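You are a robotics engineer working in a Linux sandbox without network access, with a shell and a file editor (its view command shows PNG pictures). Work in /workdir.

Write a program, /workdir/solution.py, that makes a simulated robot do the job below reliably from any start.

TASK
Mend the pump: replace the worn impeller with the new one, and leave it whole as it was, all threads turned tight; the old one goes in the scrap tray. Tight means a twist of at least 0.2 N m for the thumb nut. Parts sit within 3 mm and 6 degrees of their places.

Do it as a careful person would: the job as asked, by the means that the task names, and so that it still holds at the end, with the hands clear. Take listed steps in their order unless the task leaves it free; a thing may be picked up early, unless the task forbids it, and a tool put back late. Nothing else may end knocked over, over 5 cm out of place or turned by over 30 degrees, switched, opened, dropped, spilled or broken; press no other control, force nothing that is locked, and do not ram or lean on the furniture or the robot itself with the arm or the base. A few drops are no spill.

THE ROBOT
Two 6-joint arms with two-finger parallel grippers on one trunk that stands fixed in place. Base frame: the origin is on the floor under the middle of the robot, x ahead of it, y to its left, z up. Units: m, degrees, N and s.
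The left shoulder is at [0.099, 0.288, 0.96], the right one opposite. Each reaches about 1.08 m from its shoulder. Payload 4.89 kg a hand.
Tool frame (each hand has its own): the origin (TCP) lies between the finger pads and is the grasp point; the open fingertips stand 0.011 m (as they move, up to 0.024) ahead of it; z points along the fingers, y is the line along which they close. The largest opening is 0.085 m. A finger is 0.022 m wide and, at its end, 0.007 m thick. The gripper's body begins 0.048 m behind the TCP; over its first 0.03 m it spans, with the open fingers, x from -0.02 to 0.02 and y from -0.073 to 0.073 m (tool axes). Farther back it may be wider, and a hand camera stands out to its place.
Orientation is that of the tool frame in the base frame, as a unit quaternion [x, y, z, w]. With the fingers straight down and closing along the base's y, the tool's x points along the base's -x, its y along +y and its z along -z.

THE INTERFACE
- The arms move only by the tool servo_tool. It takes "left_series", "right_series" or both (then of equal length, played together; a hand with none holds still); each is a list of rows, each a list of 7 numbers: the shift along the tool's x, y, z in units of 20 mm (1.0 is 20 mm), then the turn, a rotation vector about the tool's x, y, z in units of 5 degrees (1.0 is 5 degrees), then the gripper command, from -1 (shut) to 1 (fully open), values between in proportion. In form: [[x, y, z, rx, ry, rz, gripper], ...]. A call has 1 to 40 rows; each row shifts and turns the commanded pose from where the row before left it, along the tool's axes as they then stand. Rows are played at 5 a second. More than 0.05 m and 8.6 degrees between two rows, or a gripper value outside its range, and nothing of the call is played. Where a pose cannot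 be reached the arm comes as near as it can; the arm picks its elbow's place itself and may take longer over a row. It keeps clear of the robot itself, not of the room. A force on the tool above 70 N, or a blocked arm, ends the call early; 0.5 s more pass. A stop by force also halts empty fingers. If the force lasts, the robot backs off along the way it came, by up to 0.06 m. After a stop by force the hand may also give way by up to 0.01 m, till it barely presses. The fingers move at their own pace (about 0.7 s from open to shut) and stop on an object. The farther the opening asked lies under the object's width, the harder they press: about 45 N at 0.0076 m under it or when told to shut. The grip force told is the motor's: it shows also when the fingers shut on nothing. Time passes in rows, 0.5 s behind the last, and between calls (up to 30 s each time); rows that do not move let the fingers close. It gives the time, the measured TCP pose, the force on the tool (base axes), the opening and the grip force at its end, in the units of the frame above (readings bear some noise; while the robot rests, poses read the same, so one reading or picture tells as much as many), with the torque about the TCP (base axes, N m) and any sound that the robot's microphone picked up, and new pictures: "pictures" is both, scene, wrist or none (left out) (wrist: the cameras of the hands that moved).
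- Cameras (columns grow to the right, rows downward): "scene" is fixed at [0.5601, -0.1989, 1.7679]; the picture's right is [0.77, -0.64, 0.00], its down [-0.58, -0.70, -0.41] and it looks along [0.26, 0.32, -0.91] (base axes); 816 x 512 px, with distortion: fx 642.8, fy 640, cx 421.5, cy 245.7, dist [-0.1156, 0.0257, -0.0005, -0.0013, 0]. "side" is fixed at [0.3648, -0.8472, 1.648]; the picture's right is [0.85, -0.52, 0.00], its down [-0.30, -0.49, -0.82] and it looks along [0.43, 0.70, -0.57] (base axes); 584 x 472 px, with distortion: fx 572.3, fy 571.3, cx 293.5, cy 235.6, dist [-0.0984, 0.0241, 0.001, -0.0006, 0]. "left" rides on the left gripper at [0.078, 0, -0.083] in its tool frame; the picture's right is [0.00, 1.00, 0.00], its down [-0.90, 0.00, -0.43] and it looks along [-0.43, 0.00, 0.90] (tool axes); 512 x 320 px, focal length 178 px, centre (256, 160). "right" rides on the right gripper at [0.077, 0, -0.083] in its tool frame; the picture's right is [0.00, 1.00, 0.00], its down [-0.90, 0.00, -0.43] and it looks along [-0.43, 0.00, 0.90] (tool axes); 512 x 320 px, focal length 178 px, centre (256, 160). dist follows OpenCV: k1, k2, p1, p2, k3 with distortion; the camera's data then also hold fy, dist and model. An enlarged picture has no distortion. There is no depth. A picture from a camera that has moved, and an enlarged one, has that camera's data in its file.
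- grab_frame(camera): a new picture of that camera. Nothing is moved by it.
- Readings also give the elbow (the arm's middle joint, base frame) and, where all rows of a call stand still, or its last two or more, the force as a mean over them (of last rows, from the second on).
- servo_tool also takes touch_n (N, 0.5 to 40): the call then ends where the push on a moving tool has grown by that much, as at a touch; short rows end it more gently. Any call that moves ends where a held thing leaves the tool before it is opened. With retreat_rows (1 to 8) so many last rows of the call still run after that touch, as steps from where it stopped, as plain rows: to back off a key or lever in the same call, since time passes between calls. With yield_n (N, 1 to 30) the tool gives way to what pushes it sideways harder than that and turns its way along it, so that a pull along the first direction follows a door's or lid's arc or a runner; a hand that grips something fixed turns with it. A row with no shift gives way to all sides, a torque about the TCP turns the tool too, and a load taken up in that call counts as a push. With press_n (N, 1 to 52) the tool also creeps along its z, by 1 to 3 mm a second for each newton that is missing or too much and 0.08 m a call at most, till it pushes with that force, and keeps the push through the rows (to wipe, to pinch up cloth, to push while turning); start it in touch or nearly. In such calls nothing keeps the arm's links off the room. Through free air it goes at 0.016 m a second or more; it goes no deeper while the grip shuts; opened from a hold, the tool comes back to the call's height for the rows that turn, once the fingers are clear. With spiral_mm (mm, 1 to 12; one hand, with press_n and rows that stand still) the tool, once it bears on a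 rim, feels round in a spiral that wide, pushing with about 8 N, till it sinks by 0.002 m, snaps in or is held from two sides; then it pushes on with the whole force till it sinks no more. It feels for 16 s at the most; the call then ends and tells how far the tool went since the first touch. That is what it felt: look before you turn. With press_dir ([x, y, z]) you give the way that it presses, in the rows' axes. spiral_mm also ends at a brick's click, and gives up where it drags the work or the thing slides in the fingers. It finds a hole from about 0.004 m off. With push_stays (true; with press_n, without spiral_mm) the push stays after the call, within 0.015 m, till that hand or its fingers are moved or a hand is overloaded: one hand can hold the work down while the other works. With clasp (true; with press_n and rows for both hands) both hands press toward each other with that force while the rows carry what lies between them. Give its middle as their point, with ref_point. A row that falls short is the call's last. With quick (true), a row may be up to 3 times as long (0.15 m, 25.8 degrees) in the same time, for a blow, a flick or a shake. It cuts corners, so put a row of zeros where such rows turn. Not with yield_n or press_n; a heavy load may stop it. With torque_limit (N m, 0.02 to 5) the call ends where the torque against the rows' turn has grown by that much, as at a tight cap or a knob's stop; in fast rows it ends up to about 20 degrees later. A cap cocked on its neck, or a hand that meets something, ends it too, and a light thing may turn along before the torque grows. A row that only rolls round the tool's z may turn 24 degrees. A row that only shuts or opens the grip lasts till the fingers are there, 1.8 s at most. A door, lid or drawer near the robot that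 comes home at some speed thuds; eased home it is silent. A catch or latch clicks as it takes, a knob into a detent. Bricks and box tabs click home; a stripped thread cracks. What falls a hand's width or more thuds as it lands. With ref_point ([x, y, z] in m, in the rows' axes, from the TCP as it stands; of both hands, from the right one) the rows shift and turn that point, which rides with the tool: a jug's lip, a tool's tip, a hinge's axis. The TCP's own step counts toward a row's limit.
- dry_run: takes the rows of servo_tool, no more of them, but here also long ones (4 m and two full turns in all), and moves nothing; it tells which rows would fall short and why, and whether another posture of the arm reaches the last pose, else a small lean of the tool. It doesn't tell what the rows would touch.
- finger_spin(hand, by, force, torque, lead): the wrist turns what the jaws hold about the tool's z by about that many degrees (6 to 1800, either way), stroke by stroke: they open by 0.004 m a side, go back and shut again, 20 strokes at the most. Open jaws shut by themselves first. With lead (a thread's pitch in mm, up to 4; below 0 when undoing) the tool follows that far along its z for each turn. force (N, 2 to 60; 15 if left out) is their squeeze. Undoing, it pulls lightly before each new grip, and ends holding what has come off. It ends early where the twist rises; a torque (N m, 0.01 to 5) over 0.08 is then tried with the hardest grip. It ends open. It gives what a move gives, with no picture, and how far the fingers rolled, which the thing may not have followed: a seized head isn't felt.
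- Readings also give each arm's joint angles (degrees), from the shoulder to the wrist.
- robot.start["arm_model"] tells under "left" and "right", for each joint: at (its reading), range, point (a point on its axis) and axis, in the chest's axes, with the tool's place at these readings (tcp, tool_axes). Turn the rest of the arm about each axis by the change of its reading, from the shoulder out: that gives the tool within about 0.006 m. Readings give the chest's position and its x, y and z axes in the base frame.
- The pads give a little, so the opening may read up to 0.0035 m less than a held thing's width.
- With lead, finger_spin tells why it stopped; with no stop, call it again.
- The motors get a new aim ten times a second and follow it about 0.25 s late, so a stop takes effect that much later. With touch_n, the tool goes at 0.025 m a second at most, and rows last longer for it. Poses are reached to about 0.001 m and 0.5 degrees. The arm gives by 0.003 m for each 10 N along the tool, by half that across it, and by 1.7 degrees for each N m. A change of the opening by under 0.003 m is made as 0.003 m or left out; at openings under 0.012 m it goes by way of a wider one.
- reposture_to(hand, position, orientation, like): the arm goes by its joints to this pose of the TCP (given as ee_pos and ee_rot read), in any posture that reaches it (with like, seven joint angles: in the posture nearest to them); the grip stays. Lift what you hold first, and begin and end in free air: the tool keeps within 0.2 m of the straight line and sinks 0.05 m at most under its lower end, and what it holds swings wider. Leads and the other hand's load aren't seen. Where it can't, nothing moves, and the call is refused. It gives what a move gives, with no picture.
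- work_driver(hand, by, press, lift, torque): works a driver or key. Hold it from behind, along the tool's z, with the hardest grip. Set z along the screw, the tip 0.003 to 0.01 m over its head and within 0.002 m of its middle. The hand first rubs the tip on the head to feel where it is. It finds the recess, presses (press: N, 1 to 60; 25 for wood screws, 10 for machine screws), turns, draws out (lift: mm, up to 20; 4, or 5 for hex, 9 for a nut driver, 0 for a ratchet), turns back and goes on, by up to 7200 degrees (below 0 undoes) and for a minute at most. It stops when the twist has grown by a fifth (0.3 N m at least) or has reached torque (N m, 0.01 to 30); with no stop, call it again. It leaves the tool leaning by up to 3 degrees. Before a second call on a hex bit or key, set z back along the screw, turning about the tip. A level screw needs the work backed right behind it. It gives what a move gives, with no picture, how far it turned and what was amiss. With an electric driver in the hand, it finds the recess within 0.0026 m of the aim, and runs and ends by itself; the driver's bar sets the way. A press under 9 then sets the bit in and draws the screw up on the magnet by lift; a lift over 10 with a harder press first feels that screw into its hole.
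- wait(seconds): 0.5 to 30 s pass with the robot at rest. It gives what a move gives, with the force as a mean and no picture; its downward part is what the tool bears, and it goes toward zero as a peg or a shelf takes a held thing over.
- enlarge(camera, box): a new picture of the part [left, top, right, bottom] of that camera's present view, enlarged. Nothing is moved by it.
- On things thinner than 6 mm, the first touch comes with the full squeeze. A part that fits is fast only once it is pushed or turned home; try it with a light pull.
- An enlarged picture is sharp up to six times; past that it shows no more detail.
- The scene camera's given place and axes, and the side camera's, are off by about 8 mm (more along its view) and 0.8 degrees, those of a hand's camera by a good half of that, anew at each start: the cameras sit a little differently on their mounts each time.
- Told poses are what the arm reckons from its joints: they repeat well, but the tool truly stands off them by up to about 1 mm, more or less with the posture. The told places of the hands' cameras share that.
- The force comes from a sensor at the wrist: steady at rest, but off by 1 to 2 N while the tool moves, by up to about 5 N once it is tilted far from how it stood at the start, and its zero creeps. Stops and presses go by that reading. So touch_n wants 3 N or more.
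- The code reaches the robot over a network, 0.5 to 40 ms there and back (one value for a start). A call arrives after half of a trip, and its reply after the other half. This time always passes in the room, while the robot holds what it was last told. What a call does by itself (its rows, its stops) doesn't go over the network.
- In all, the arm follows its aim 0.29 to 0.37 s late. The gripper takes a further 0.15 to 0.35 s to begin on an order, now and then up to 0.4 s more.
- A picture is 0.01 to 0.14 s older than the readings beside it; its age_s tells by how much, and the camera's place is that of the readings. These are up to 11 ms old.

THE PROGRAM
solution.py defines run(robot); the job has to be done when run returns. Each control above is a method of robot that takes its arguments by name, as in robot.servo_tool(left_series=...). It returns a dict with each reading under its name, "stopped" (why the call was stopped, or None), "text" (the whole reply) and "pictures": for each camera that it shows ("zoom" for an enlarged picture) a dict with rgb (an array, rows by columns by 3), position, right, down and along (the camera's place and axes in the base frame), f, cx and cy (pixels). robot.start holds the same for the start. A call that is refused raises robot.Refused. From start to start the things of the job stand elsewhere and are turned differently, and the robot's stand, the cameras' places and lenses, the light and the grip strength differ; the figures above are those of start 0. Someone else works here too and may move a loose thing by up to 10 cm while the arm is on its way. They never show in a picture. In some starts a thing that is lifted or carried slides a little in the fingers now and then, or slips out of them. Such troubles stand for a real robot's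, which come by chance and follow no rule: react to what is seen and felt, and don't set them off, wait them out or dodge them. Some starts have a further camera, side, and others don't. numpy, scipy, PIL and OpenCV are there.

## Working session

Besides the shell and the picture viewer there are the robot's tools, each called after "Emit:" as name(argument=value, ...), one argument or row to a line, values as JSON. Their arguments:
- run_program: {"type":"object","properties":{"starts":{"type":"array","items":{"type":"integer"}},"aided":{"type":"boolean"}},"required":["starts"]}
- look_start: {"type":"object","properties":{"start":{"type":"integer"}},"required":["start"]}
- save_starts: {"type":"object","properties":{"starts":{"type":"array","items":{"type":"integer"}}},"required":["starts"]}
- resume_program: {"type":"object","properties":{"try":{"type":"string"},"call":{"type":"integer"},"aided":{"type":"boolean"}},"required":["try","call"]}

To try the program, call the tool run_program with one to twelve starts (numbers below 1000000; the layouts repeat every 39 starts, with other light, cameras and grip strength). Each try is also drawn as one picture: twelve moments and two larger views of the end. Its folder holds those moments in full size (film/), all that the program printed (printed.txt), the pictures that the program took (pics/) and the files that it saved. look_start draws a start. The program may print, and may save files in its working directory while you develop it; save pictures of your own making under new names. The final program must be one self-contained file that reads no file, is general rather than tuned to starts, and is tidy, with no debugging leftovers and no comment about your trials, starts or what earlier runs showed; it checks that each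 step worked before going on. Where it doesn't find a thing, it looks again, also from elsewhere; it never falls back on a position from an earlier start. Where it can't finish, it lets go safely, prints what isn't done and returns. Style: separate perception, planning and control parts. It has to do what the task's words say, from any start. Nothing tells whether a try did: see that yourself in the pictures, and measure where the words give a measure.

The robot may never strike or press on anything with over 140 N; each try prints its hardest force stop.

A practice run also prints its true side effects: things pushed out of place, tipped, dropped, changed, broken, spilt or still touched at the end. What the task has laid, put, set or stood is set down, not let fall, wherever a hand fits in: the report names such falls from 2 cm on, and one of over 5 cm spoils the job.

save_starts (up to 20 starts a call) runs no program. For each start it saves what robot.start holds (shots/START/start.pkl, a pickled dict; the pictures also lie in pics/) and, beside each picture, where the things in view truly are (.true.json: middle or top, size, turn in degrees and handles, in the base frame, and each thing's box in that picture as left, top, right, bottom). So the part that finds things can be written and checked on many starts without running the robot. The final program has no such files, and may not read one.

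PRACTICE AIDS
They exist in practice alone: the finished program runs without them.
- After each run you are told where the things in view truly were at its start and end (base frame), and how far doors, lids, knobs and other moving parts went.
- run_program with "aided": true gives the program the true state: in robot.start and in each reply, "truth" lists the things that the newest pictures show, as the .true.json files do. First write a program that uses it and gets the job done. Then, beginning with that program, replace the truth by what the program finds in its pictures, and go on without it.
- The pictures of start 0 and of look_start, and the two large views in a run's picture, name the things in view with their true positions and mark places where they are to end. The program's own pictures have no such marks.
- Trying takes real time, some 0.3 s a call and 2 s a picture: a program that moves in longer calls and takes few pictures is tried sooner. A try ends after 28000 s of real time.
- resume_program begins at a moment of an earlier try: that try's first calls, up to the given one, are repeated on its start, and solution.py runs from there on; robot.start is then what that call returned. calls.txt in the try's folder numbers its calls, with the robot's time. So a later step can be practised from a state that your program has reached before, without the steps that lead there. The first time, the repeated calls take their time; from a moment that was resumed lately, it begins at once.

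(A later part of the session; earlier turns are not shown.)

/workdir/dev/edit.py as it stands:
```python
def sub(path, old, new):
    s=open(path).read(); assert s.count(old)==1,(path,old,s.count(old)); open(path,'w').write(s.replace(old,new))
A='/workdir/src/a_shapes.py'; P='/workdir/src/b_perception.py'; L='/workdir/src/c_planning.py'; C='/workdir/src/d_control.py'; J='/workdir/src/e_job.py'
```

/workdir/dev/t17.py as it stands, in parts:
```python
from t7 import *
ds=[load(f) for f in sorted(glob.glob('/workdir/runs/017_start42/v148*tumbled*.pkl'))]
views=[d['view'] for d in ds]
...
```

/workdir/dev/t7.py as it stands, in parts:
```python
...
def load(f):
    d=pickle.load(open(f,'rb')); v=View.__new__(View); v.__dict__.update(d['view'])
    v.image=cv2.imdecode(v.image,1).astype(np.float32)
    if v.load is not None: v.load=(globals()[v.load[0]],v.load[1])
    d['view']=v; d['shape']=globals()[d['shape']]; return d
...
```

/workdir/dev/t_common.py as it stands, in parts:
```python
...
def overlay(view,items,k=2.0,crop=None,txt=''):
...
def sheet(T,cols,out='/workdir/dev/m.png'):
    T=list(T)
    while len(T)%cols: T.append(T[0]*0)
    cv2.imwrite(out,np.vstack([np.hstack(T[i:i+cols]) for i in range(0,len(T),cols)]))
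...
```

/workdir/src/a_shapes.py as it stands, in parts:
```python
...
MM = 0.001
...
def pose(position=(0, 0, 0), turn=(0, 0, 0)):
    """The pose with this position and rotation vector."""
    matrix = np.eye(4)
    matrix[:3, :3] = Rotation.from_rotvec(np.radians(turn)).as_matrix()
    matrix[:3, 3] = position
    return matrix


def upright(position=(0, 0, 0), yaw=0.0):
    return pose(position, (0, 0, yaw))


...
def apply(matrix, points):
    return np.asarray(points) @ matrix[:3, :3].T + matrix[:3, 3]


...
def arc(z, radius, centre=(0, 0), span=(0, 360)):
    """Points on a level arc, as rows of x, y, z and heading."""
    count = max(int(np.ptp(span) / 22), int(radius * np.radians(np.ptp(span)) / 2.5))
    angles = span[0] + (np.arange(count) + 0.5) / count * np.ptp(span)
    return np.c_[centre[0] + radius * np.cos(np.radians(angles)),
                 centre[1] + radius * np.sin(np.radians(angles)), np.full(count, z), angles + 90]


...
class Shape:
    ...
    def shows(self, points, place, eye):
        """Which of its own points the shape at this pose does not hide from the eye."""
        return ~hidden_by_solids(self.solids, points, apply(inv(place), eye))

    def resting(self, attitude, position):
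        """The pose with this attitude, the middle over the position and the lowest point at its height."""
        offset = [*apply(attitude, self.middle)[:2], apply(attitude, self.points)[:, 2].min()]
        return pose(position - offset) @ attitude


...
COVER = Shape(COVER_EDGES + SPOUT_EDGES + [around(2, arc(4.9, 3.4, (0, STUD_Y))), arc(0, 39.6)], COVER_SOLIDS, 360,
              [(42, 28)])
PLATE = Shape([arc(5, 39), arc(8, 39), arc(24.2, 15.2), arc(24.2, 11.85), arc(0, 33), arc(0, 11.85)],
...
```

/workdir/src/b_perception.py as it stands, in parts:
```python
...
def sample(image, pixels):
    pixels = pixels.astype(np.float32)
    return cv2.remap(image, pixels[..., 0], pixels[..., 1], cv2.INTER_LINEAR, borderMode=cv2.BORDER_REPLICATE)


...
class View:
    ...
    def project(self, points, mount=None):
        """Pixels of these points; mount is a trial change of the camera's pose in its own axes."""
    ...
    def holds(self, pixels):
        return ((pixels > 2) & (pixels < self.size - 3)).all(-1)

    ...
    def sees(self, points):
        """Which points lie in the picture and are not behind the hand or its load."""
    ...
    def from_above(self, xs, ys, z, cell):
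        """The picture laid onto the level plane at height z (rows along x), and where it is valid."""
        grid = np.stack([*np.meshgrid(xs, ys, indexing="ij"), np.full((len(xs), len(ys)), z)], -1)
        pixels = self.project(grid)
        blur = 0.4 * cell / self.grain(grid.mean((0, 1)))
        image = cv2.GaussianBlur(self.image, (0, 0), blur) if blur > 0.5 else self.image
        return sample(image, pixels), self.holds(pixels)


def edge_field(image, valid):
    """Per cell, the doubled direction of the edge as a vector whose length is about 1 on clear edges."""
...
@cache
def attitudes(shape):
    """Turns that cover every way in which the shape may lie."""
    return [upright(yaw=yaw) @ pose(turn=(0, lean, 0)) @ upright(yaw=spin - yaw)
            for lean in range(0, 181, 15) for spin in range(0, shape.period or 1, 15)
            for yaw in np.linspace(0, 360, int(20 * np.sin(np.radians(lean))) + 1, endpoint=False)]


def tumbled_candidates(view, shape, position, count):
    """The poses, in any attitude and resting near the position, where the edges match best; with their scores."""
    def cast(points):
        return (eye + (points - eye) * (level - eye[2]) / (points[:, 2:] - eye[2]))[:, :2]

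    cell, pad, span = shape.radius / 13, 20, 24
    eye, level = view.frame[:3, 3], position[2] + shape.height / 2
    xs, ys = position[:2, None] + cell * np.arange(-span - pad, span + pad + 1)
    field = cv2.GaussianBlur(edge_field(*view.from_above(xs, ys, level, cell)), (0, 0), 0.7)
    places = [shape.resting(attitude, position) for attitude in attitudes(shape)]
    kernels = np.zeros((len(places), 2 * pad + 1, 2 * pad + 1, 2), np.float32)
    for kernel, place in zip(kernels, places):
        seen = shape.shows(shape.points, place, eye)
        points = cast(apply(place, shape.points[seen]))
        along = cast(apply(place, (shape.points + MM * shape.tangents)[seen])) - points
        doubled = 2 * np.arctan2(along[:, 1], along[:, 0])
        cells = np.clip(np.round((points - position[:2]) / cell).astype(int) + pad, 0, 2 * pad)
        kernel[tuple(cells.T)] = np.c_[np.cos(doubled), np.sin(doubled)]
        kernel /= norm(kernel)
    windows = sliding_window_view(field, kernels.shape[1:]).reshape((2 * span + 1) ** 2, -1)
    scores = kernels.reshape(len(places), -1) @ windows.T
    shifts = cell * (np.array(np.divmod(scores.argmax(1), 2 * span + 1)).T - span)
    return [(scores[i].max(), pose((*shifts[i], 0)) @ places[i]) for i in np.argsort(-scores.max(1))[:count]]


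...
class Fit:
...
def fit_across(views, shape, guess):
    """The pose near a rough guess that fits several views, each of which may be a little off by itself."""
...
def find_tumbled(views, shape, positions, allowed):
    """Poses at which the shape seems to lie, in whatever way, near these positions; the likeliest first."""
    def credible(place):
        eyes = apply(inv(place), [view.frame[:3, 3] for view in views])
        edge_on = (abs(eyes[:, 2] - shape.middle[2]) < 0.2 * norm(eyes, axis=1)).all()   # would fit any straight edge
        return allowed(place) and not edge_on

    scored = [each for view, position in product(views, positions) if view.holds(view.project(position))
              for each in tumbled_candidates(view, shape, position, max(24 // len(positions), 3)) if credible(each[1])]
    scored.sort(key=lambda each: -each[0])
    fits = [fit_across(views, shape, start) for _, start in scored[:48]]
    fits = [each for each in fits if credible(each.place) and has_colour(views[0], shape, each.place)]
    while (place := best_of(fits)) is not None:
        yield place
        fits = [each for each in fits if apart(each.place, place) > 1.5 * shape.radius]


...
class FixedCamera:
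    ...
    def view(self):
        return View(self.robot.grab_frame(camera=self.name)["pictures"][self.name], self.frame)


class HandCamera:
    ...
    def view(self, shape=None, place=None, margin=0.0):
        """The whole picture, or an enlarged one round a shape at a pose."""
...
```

View /workdir/dev/m.png

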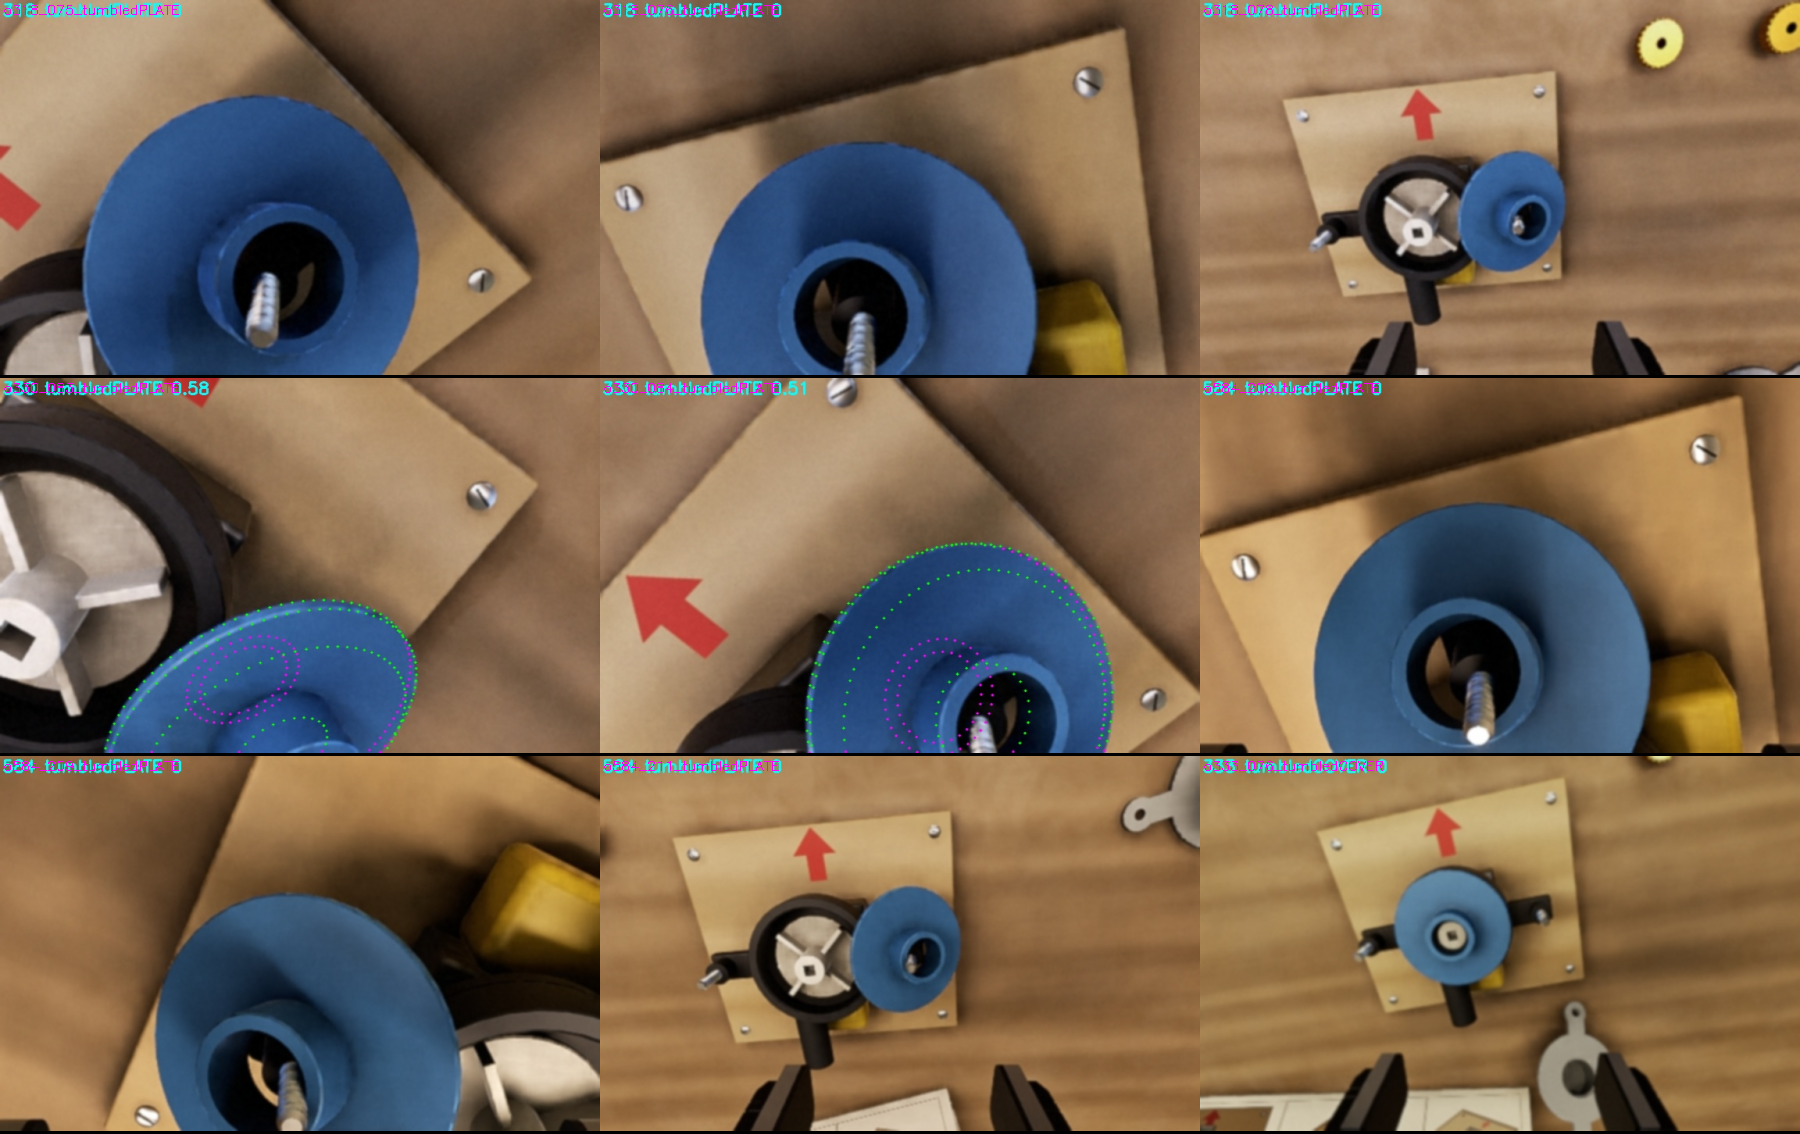

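```bash
cd /workdir && cat > dev/t20.py <<'E'
from t7 import *
T=[]
for f in [sorted(glob.glob('/workdir/runs/017_start42/v148*tumbled*.pkl'))[0],sorted(glob.glob('/workdir/runs/017_start41/v279*tumbled*.pkl'))[0],sorted(glob.glob('/workdir/runs/017_start41/v584*tumbled*.pkl'))[0],sorted(glob.glob('/workdir/runs/017_start45/v358*tumbled*.pkl'))[0]]:
    d=load(f); view,shape=d['view'],d['shape']; position=d['more'][0][0]
    if '358' in f: position=np.array([1.0,0.2,0.725])
    for k in (13,22):
        cell=shape.radius/k; n=int(44*k/13)
        xs, ys = position[:2, None] + cell * np.arange(-n, n + 1)
        im,valid=view.from_above(xs, ys, position[2] + shape.height / 2, cell)
        F=edge_field(im,valid)
        T.append(cv2.resize(np.clip(im,0,255).astype('u1')[:,:,::-1],(445,445),interpolation=0))
        hsv=np.dstack([np.degrees(np.arctan2(F[...,1],F[...,0]))%360/2,np.full(F.shape[:2],255),np.clip(norm(F,axis=2)*255,0,255)]).astype('u1')
        T.append(cv2.resize(cv2.cvtColor(hsv,cv2.COLOR_HSV2BGR),(445,445),interpolation=0))
sheet(T,4)
E
cd dev && python3 t20.py
```

```text
(no output)
```

View /workdir/dev/m.png

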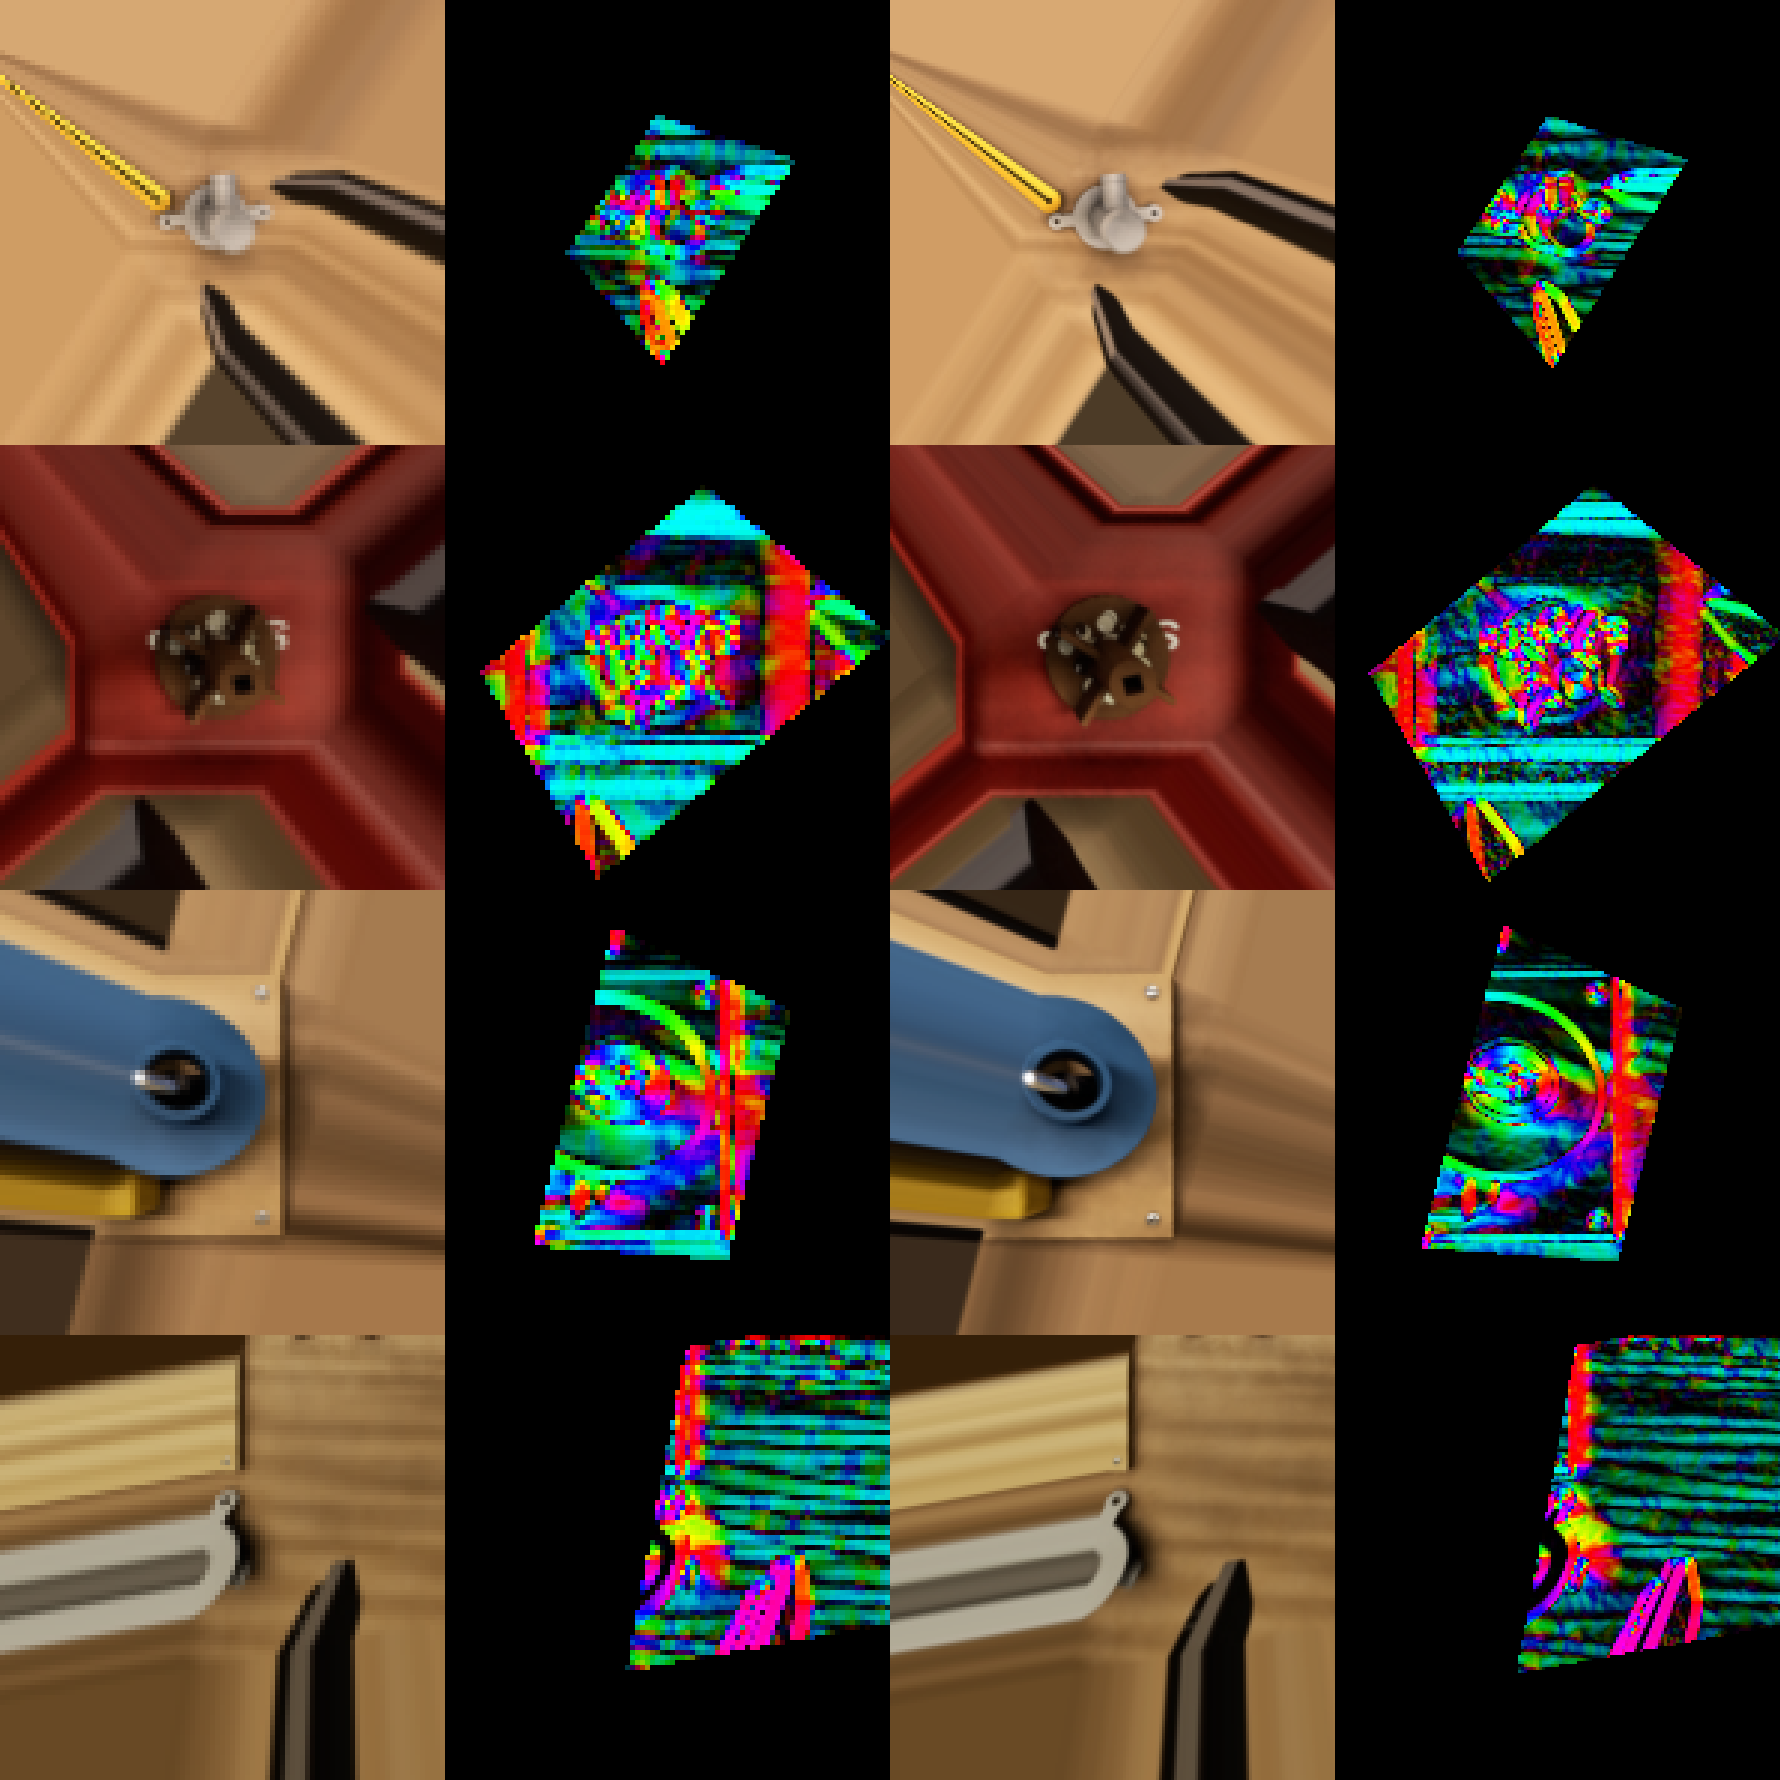

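```bash
cd /workdir && cp -r src dev/src_017 && cat > dev/e14.py <<'E'
from edit import *
sub(P,'''        return sample(image, pixels), self.holds(pixels)
''','''        return sample(image, pixels), self.sees(grid.reshape(-1, 3)).reshape(grid.shape[:2])
''')
sub(P,'''@cache
def attitudes(shape):
    """Turns that cover every way in which the shape may lie."""
    return [upright(yaw=yaw) @ pose(turn=(0, lean, 0)) @ upright(yaw=spin - yaw)
            for lean in range(0, 181, 15) for spin in range(0, shape.period or 1, 15)
            for yaw in np.linspace(0, 360, int(20 * np.sin(np.radians(lean))) + 1, endpoint=False)]


def tumbled_candidates(view, shape, position, count):
    """The poses, in any attitude and resting near the position, where the edges match best; with their scores."""
''','''@cache
def attitudes(shape, lean):
    """Turns that cover every way in which the shape may lie with this lean."""
    return [upright(yaw=yaw) @ pose(turn=(0, lean, 0)) @ upright(yaw=spin - yaw)
            for spin in range(0, shape.period or 1, 15)
            for yaw in np.linspace(0, 360, int(20 * np.sin(np.radians(lean))) + 1, endpoint=False)]


def tumbled_candidates(view, shape, position, count):
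    """For each lean, the poses resting near the position where the edges match best; with their scores."""
''')
sub(P,'''    field = cv2.GaussianBlur(edge_field(*view.from_above(xs, ys, level, cell)), (0, 0), 0.7)
    places = [shape.resting(attitude, position) for attitude in attitudes(shape)]
    kernels = np.zeros((len(places), 2 * pad + 1, 2 * pad + 1, 2), np.float32)
    for kernel, place in zip(kernels, places):
        seen = shape.shows(shape.points, place, eye)
        points = cast(apply(place, shape.points[seen]))
        along = cast(apply(place, (shape.points + MM * shape.tangents)[seen])) - points
        doubled = 2 * np.arctan2(along[:, 1], along[:, 0])
        cells = np.clip(np.round((points - position[:2]) / cell).astype(int) + pad, 0, 2 * pad)
        kernel[tuple(cells.T)] = np.c_[np.cos(doubled), np.sin(doubled)]
        kernel /= norm(kernel)
    windows = sliding_window_view(field, kernels.shape[1:]).reshape((2 * span + 1) ** 2, -1)
    scores = kernels.reshape(len(places), -1) @ windows.T
    shifts = cell * (np.array(np.divmod(scores.argmax(1), 2 * span + 1)).T - span)
    return [(scores[i].max(), pose((*shifts[i], 0)) @ places[i]) for i in np.argsort(-scores.max(1))[:count]]
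''','''    field = edge_field(*view.from_above(xs, ys, level, cell))
    field = cv2.GaussianBlur(field, (0, 0), 0.7) - cv2.GaussianBlur(field, (0, 0), 3)   # shading is no edge
    windows = sliding_window_view(field, (2 * pad + 1, 2 * pad + 1, 2)).reshape((2 * span + 1) ** 2, -1)
    for lean in range(0, 181, 15):
        places = [shape.resting(attitude, position) for attitude in attitudes(shape, lean)]
        scores = np.array([kernel(place) for place in places]) @ windows.T
        shifts = cell * (np.array(np.divmod(scores.argmax(1), 2 * span + 1)).T - span)
        yield [(scores[i].max(), pose((*shifts[i], 0)) @ places[i]) for i in np.argsort(-scores.max(1))[:count]]
''')
sub(P,'''    cell, pad, span = shape.radius / 13, 20, 24
''','''    def kernel(place):
        seen = shape.shows(shape.points, place, eye)
        points = cast(apply(place, shape.points[seen]))
        along = cast(apply(place, (shape.points + MM * shape.tangents)[seen])) - points
        doubled = 2 * np.arctan2(along[:, 1], along[:, 0])
        cells = np.clip(np.round((points - position[:2]) / cell).astype(int) + pad, 0, 2 * pad)
        drawn = np.zeros((2 * pad + 1, 2 * pad + 1, 2), np.float32)
        drawn[tuple(cells.T)] = np.c_[np.cos(doubled), np.sin(doubled)]
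        return drawn.ravel() / norm(drawn)

    cell, pad, span = shape.radius / 13, 20, 24
''')
sub(P,'''    scored = [each for view, position in product(views, positions) if view.holds(view.project(position))
              for each in tumbled_candidates(view, shape, position, max(24 // len(positions), 3)) if credible(each[1])]
    scored.sort(key=lambda each: -each[0])
    fits = [fit_across(views, shape, start) for _, start in scored[:48]]
''','''    searches = [tumbled_candidates(view, shape, position, 3)
                for view, position in product(views, positions) if view.holds(view.project(position))]
    fits = []
    for of_one_lean in zip(*searches):
        scored = sorted((each for each in chain(*of_one_lean) if credible(each[1])), key=lambda each: -each[0])
        fits += [fit_across(views, shape, start) for _, start in scored[:4]]
''')
sub(A,'''              [(42, 28)])''','''              [(42, 28)], np.vstack([arc(4.5, 32), arc(0, 32)]), (-0.15, 0.32))''')
E
cd dev && python3 e14.py && export OMP_NUM_THREADS=1 OPENBLAS_NUM_THREADS=1 && time python3 t19.py
```

```text
016_start55 243 NEW_IMPELLER wide FALSE ['false'] [143] (array([ 0.85, -0.06,  0.74]), 128.0) 11.5
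016_start55 256 NEW_IMPELLER wide FALSE ['false'] [178] (array([ 0.85, -0.06,  0.74]), 128.0) 10.1
017_start41 169 NUT wide MISS ['false'] [2] (array([0.75, 0.33, 0.74]), 42.0) 11.1
017_start41 175 NUT insp MISS ['false'] [1] (array([0.75, 0.33, 0.74]), 42.0) 4.1
017_start41 584 PLATE insp MISS ['LEAN'] [151] (array([0.83, 0.22, 0.79]), 29.0) 7.3
017_start41 595 PLATE wide MISS ['false'] [26] (array([0.83, 0.22, 0.79]), 29.0) 3.9
017_start41 603 PLATE wide MISS [] [] (array([0.83, 0.22, 0.79]), 29.0) 4.3
017_start41 606 PLATE wide MISS [] [] (array([0.83, 0.22, 0.79]), 29.0) 3.4
017_start41 623 PLATE insp MISS [] [] (array([0.83, 0.22, 0.79]), 29.0) 6.8
017_start41 634 PLATE wide MISS ['false'] [25] (array([0.83, 0.22, 0.79]), 29.0) 3.8
017_start41 642 PLATE wide MISS [] [] (array([0.83, 0.22, 0.79]), 29.0) 4.5
017_start41 645 PLATE wide MISS [] [] (array([0.83, 0.22, 0.79]), 29.0) 3.5
017_start43 543 COVER wide MISS [] [] (array([0.72, 0.22, 0.75]), 0.0) 14.3
017_start43 596 COVER wide MISS [] [] (array([0.72, 0.22, 0.75]), 0.0) 12.4
017_start45 333 COVER wide MISS [] [] (array([1.01, 0.18, 0.75]), 138.0) 13.7
017_start45 345 COVER wide MISS [] [] (array([1.01, 0.18, 0.75]), 138.0) 15.9
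017_start45 358 COVER wide MISS [] [] (array([1.01, 0.18, 0.75]), 138.0) 8.2
017_start45 369 COVER wide MISS [] [] (array([1.01, 0.18, 0.75]), 138.0) 13.9
017_start45 380 COVER wide MISS [] [] (array([1.01, 0.18, 0.75]), 138.0) 15.4
017_start45 393 COVER wide MISS [] [] (array([1.01, 0.18, 0.75]), 138.0) 8.3
017_start46 318 PLATE insp MISS [] [] (array([0.83, 0.22, 0.79]), 29.0) 6.4
017_start46 326 PLATE insp MISS [] [] (array([0.83, 0.22, 0.79]), 29.0) 5.9
017_start46 347 PLATE insp MISS [] [] (array([0.83, 0.22, 0.79]), 29.0) 6.1
017_start46 359 PLATE insp MISS [] [] (array([0.83, 0.22, 0.79]), 29.0) 6.1
017_start46 376 PLATE insp MISS [] [] (array([0.83, 0.22, 0.79]), 29.0) 5.8
Still running in the background as job /tmp/bash_jobs.1000/72c8bc745752 (pid 6081).
```

```bash
sleep 45; tail -32 /tmp/bash_jobs.1000/72c8bc745752/stdout; cd /workdir; cat > dev/t21.py <<'E'
from t7 import *
R=pickle.load(open('/workdir/dev/results.pkl','rb'))
T=[]
for c,exp,kinds,ps,verdict in R:
    if verdict!='ok' and all(a in f"{c['run']}:{c['call']}:{c['shape']}:{'insp' if c['insp'] else 'wide'}" for a in sys.argv[1:]):
        for f in c['files']:
            d=load(f); T.append(cv2.resize(overlay(d['view'],[(d['shape'],ps[0] if ps else None)],1,txt=f"{c['run']} {c['call']} {verdict}"),(448,280)))
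sheet(T[:24],4)
E
cd dev; python3 t21.py COVER; cp m.png m1.png; python3 t21.py PLATE insp
```

```text
016_start55 243 NEW_IMPELLER wide FALSE ['false'] [143] (array([ 0.85, -0.06,  0.74]), 128.0) 11.5
016_start55 256 NEW_IMPELLER wide FALSE ['false'] [178] (array([ 0.85, -0.06,  0.74]), 128.0) 10.1
017_start41 169 NUT wide MISS ['false'] [2] (array([0.75, 0.33, 0.74]), 42.0) 11.1
017_start41 175 NUT insp MISS ['false'] [1] (array([0.75, 0.33, 0.74]), 42.0) 4.1
017_start41 584 PLATE insp MISS ['LEAN'] [151] (array([0.83, 0.22, 0.79]), 29.0) 7.3
017_start41 595 PLATE wide MISS ['false'] [26] (array([0.83, 0.22, 0.79]), 29.0) 3.9
017_start41 603 PLATE wide MISS [] [] (array([0.83, 0.22, 0.79]), 29.0) 4.3
017_start41 606 PLATE wide MISS [] [] (array([0.83, 0.22, 0.79]), 29.0) 3.4
017_start41 623 PLATE insp MISS [] [] (array([0.83, 0.22, 0.79]), 29.0) 6.8
017_start41 634 PLATE wide MISS ['false'] [25] (array([0.83, 0.22, 0.79]), 29.0) 3.8
017_start41 642 PLATE wide MISS [] [] (array([0.83, 0.22, 0.79]), 29.0) 4.5
017_start41 645 PLATE wide MISS [] [] (array([0.83, 0.22, 0.79]), 29.0) 3.5
017_start43 543 COVER wide MISS [] [] (array([0.72, 0.22, 0.75]), 0.0) 14.3
017_start43 596 COVER wide MISS [] [] (array([0.72, 0.22, 0.75]), 0.0) 12.4
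017_start45 333 COVER wide MISS [] [] (array([1.01, 0.18, 0.75]), 138.0) 13.7
017_start45 345 COVER wide MISS [] [] (array([1.01, 0.18, 0.75]), 138.0) 15.9
017_start45 358 COVER wide MISS [] [] (array([1.01, 0.18, 0.75]), 138.0) 8.2
017_start45 369 COVER wide MISS [] [] (array([1.01, 0.18, 0.75]), 138.0) 13.9
017_start45 380 COVER wide MISS [] [] (array([1.01, 0.18, 0.75]), 138.0) 15.4
017_start45 393 COVER wide MISS [] [] (array([1.01, 0.18, 0.75]), 138.0) 8.3
017_start46 318 PLATE insp MISS [] [] (array([0.83, 0.22, 0.79]), 29.0) 6.4
017_start46 326 PLATE insp MISS [] [] (array([0.83, 0.22, 0.79]), 29.0) 5.9
017_start46 347 PLATE insp MISS [] [] (array([0.83, 0.22, 0.79]), 29.0) 6.1
017_start46 359 PLATE insp MISS [] [] (array([0.83, 0.22, 0.79]), 29.0) 6.1
017_start46 376 PLATE insp MISS [] [] (array([0.83, 0.22, 0.79]), 29.0) 5.8
017_start46 383 PLATE insp MISS [] [] (array([0.83, 0.22, 0.79]), 29.0) 6.3
```

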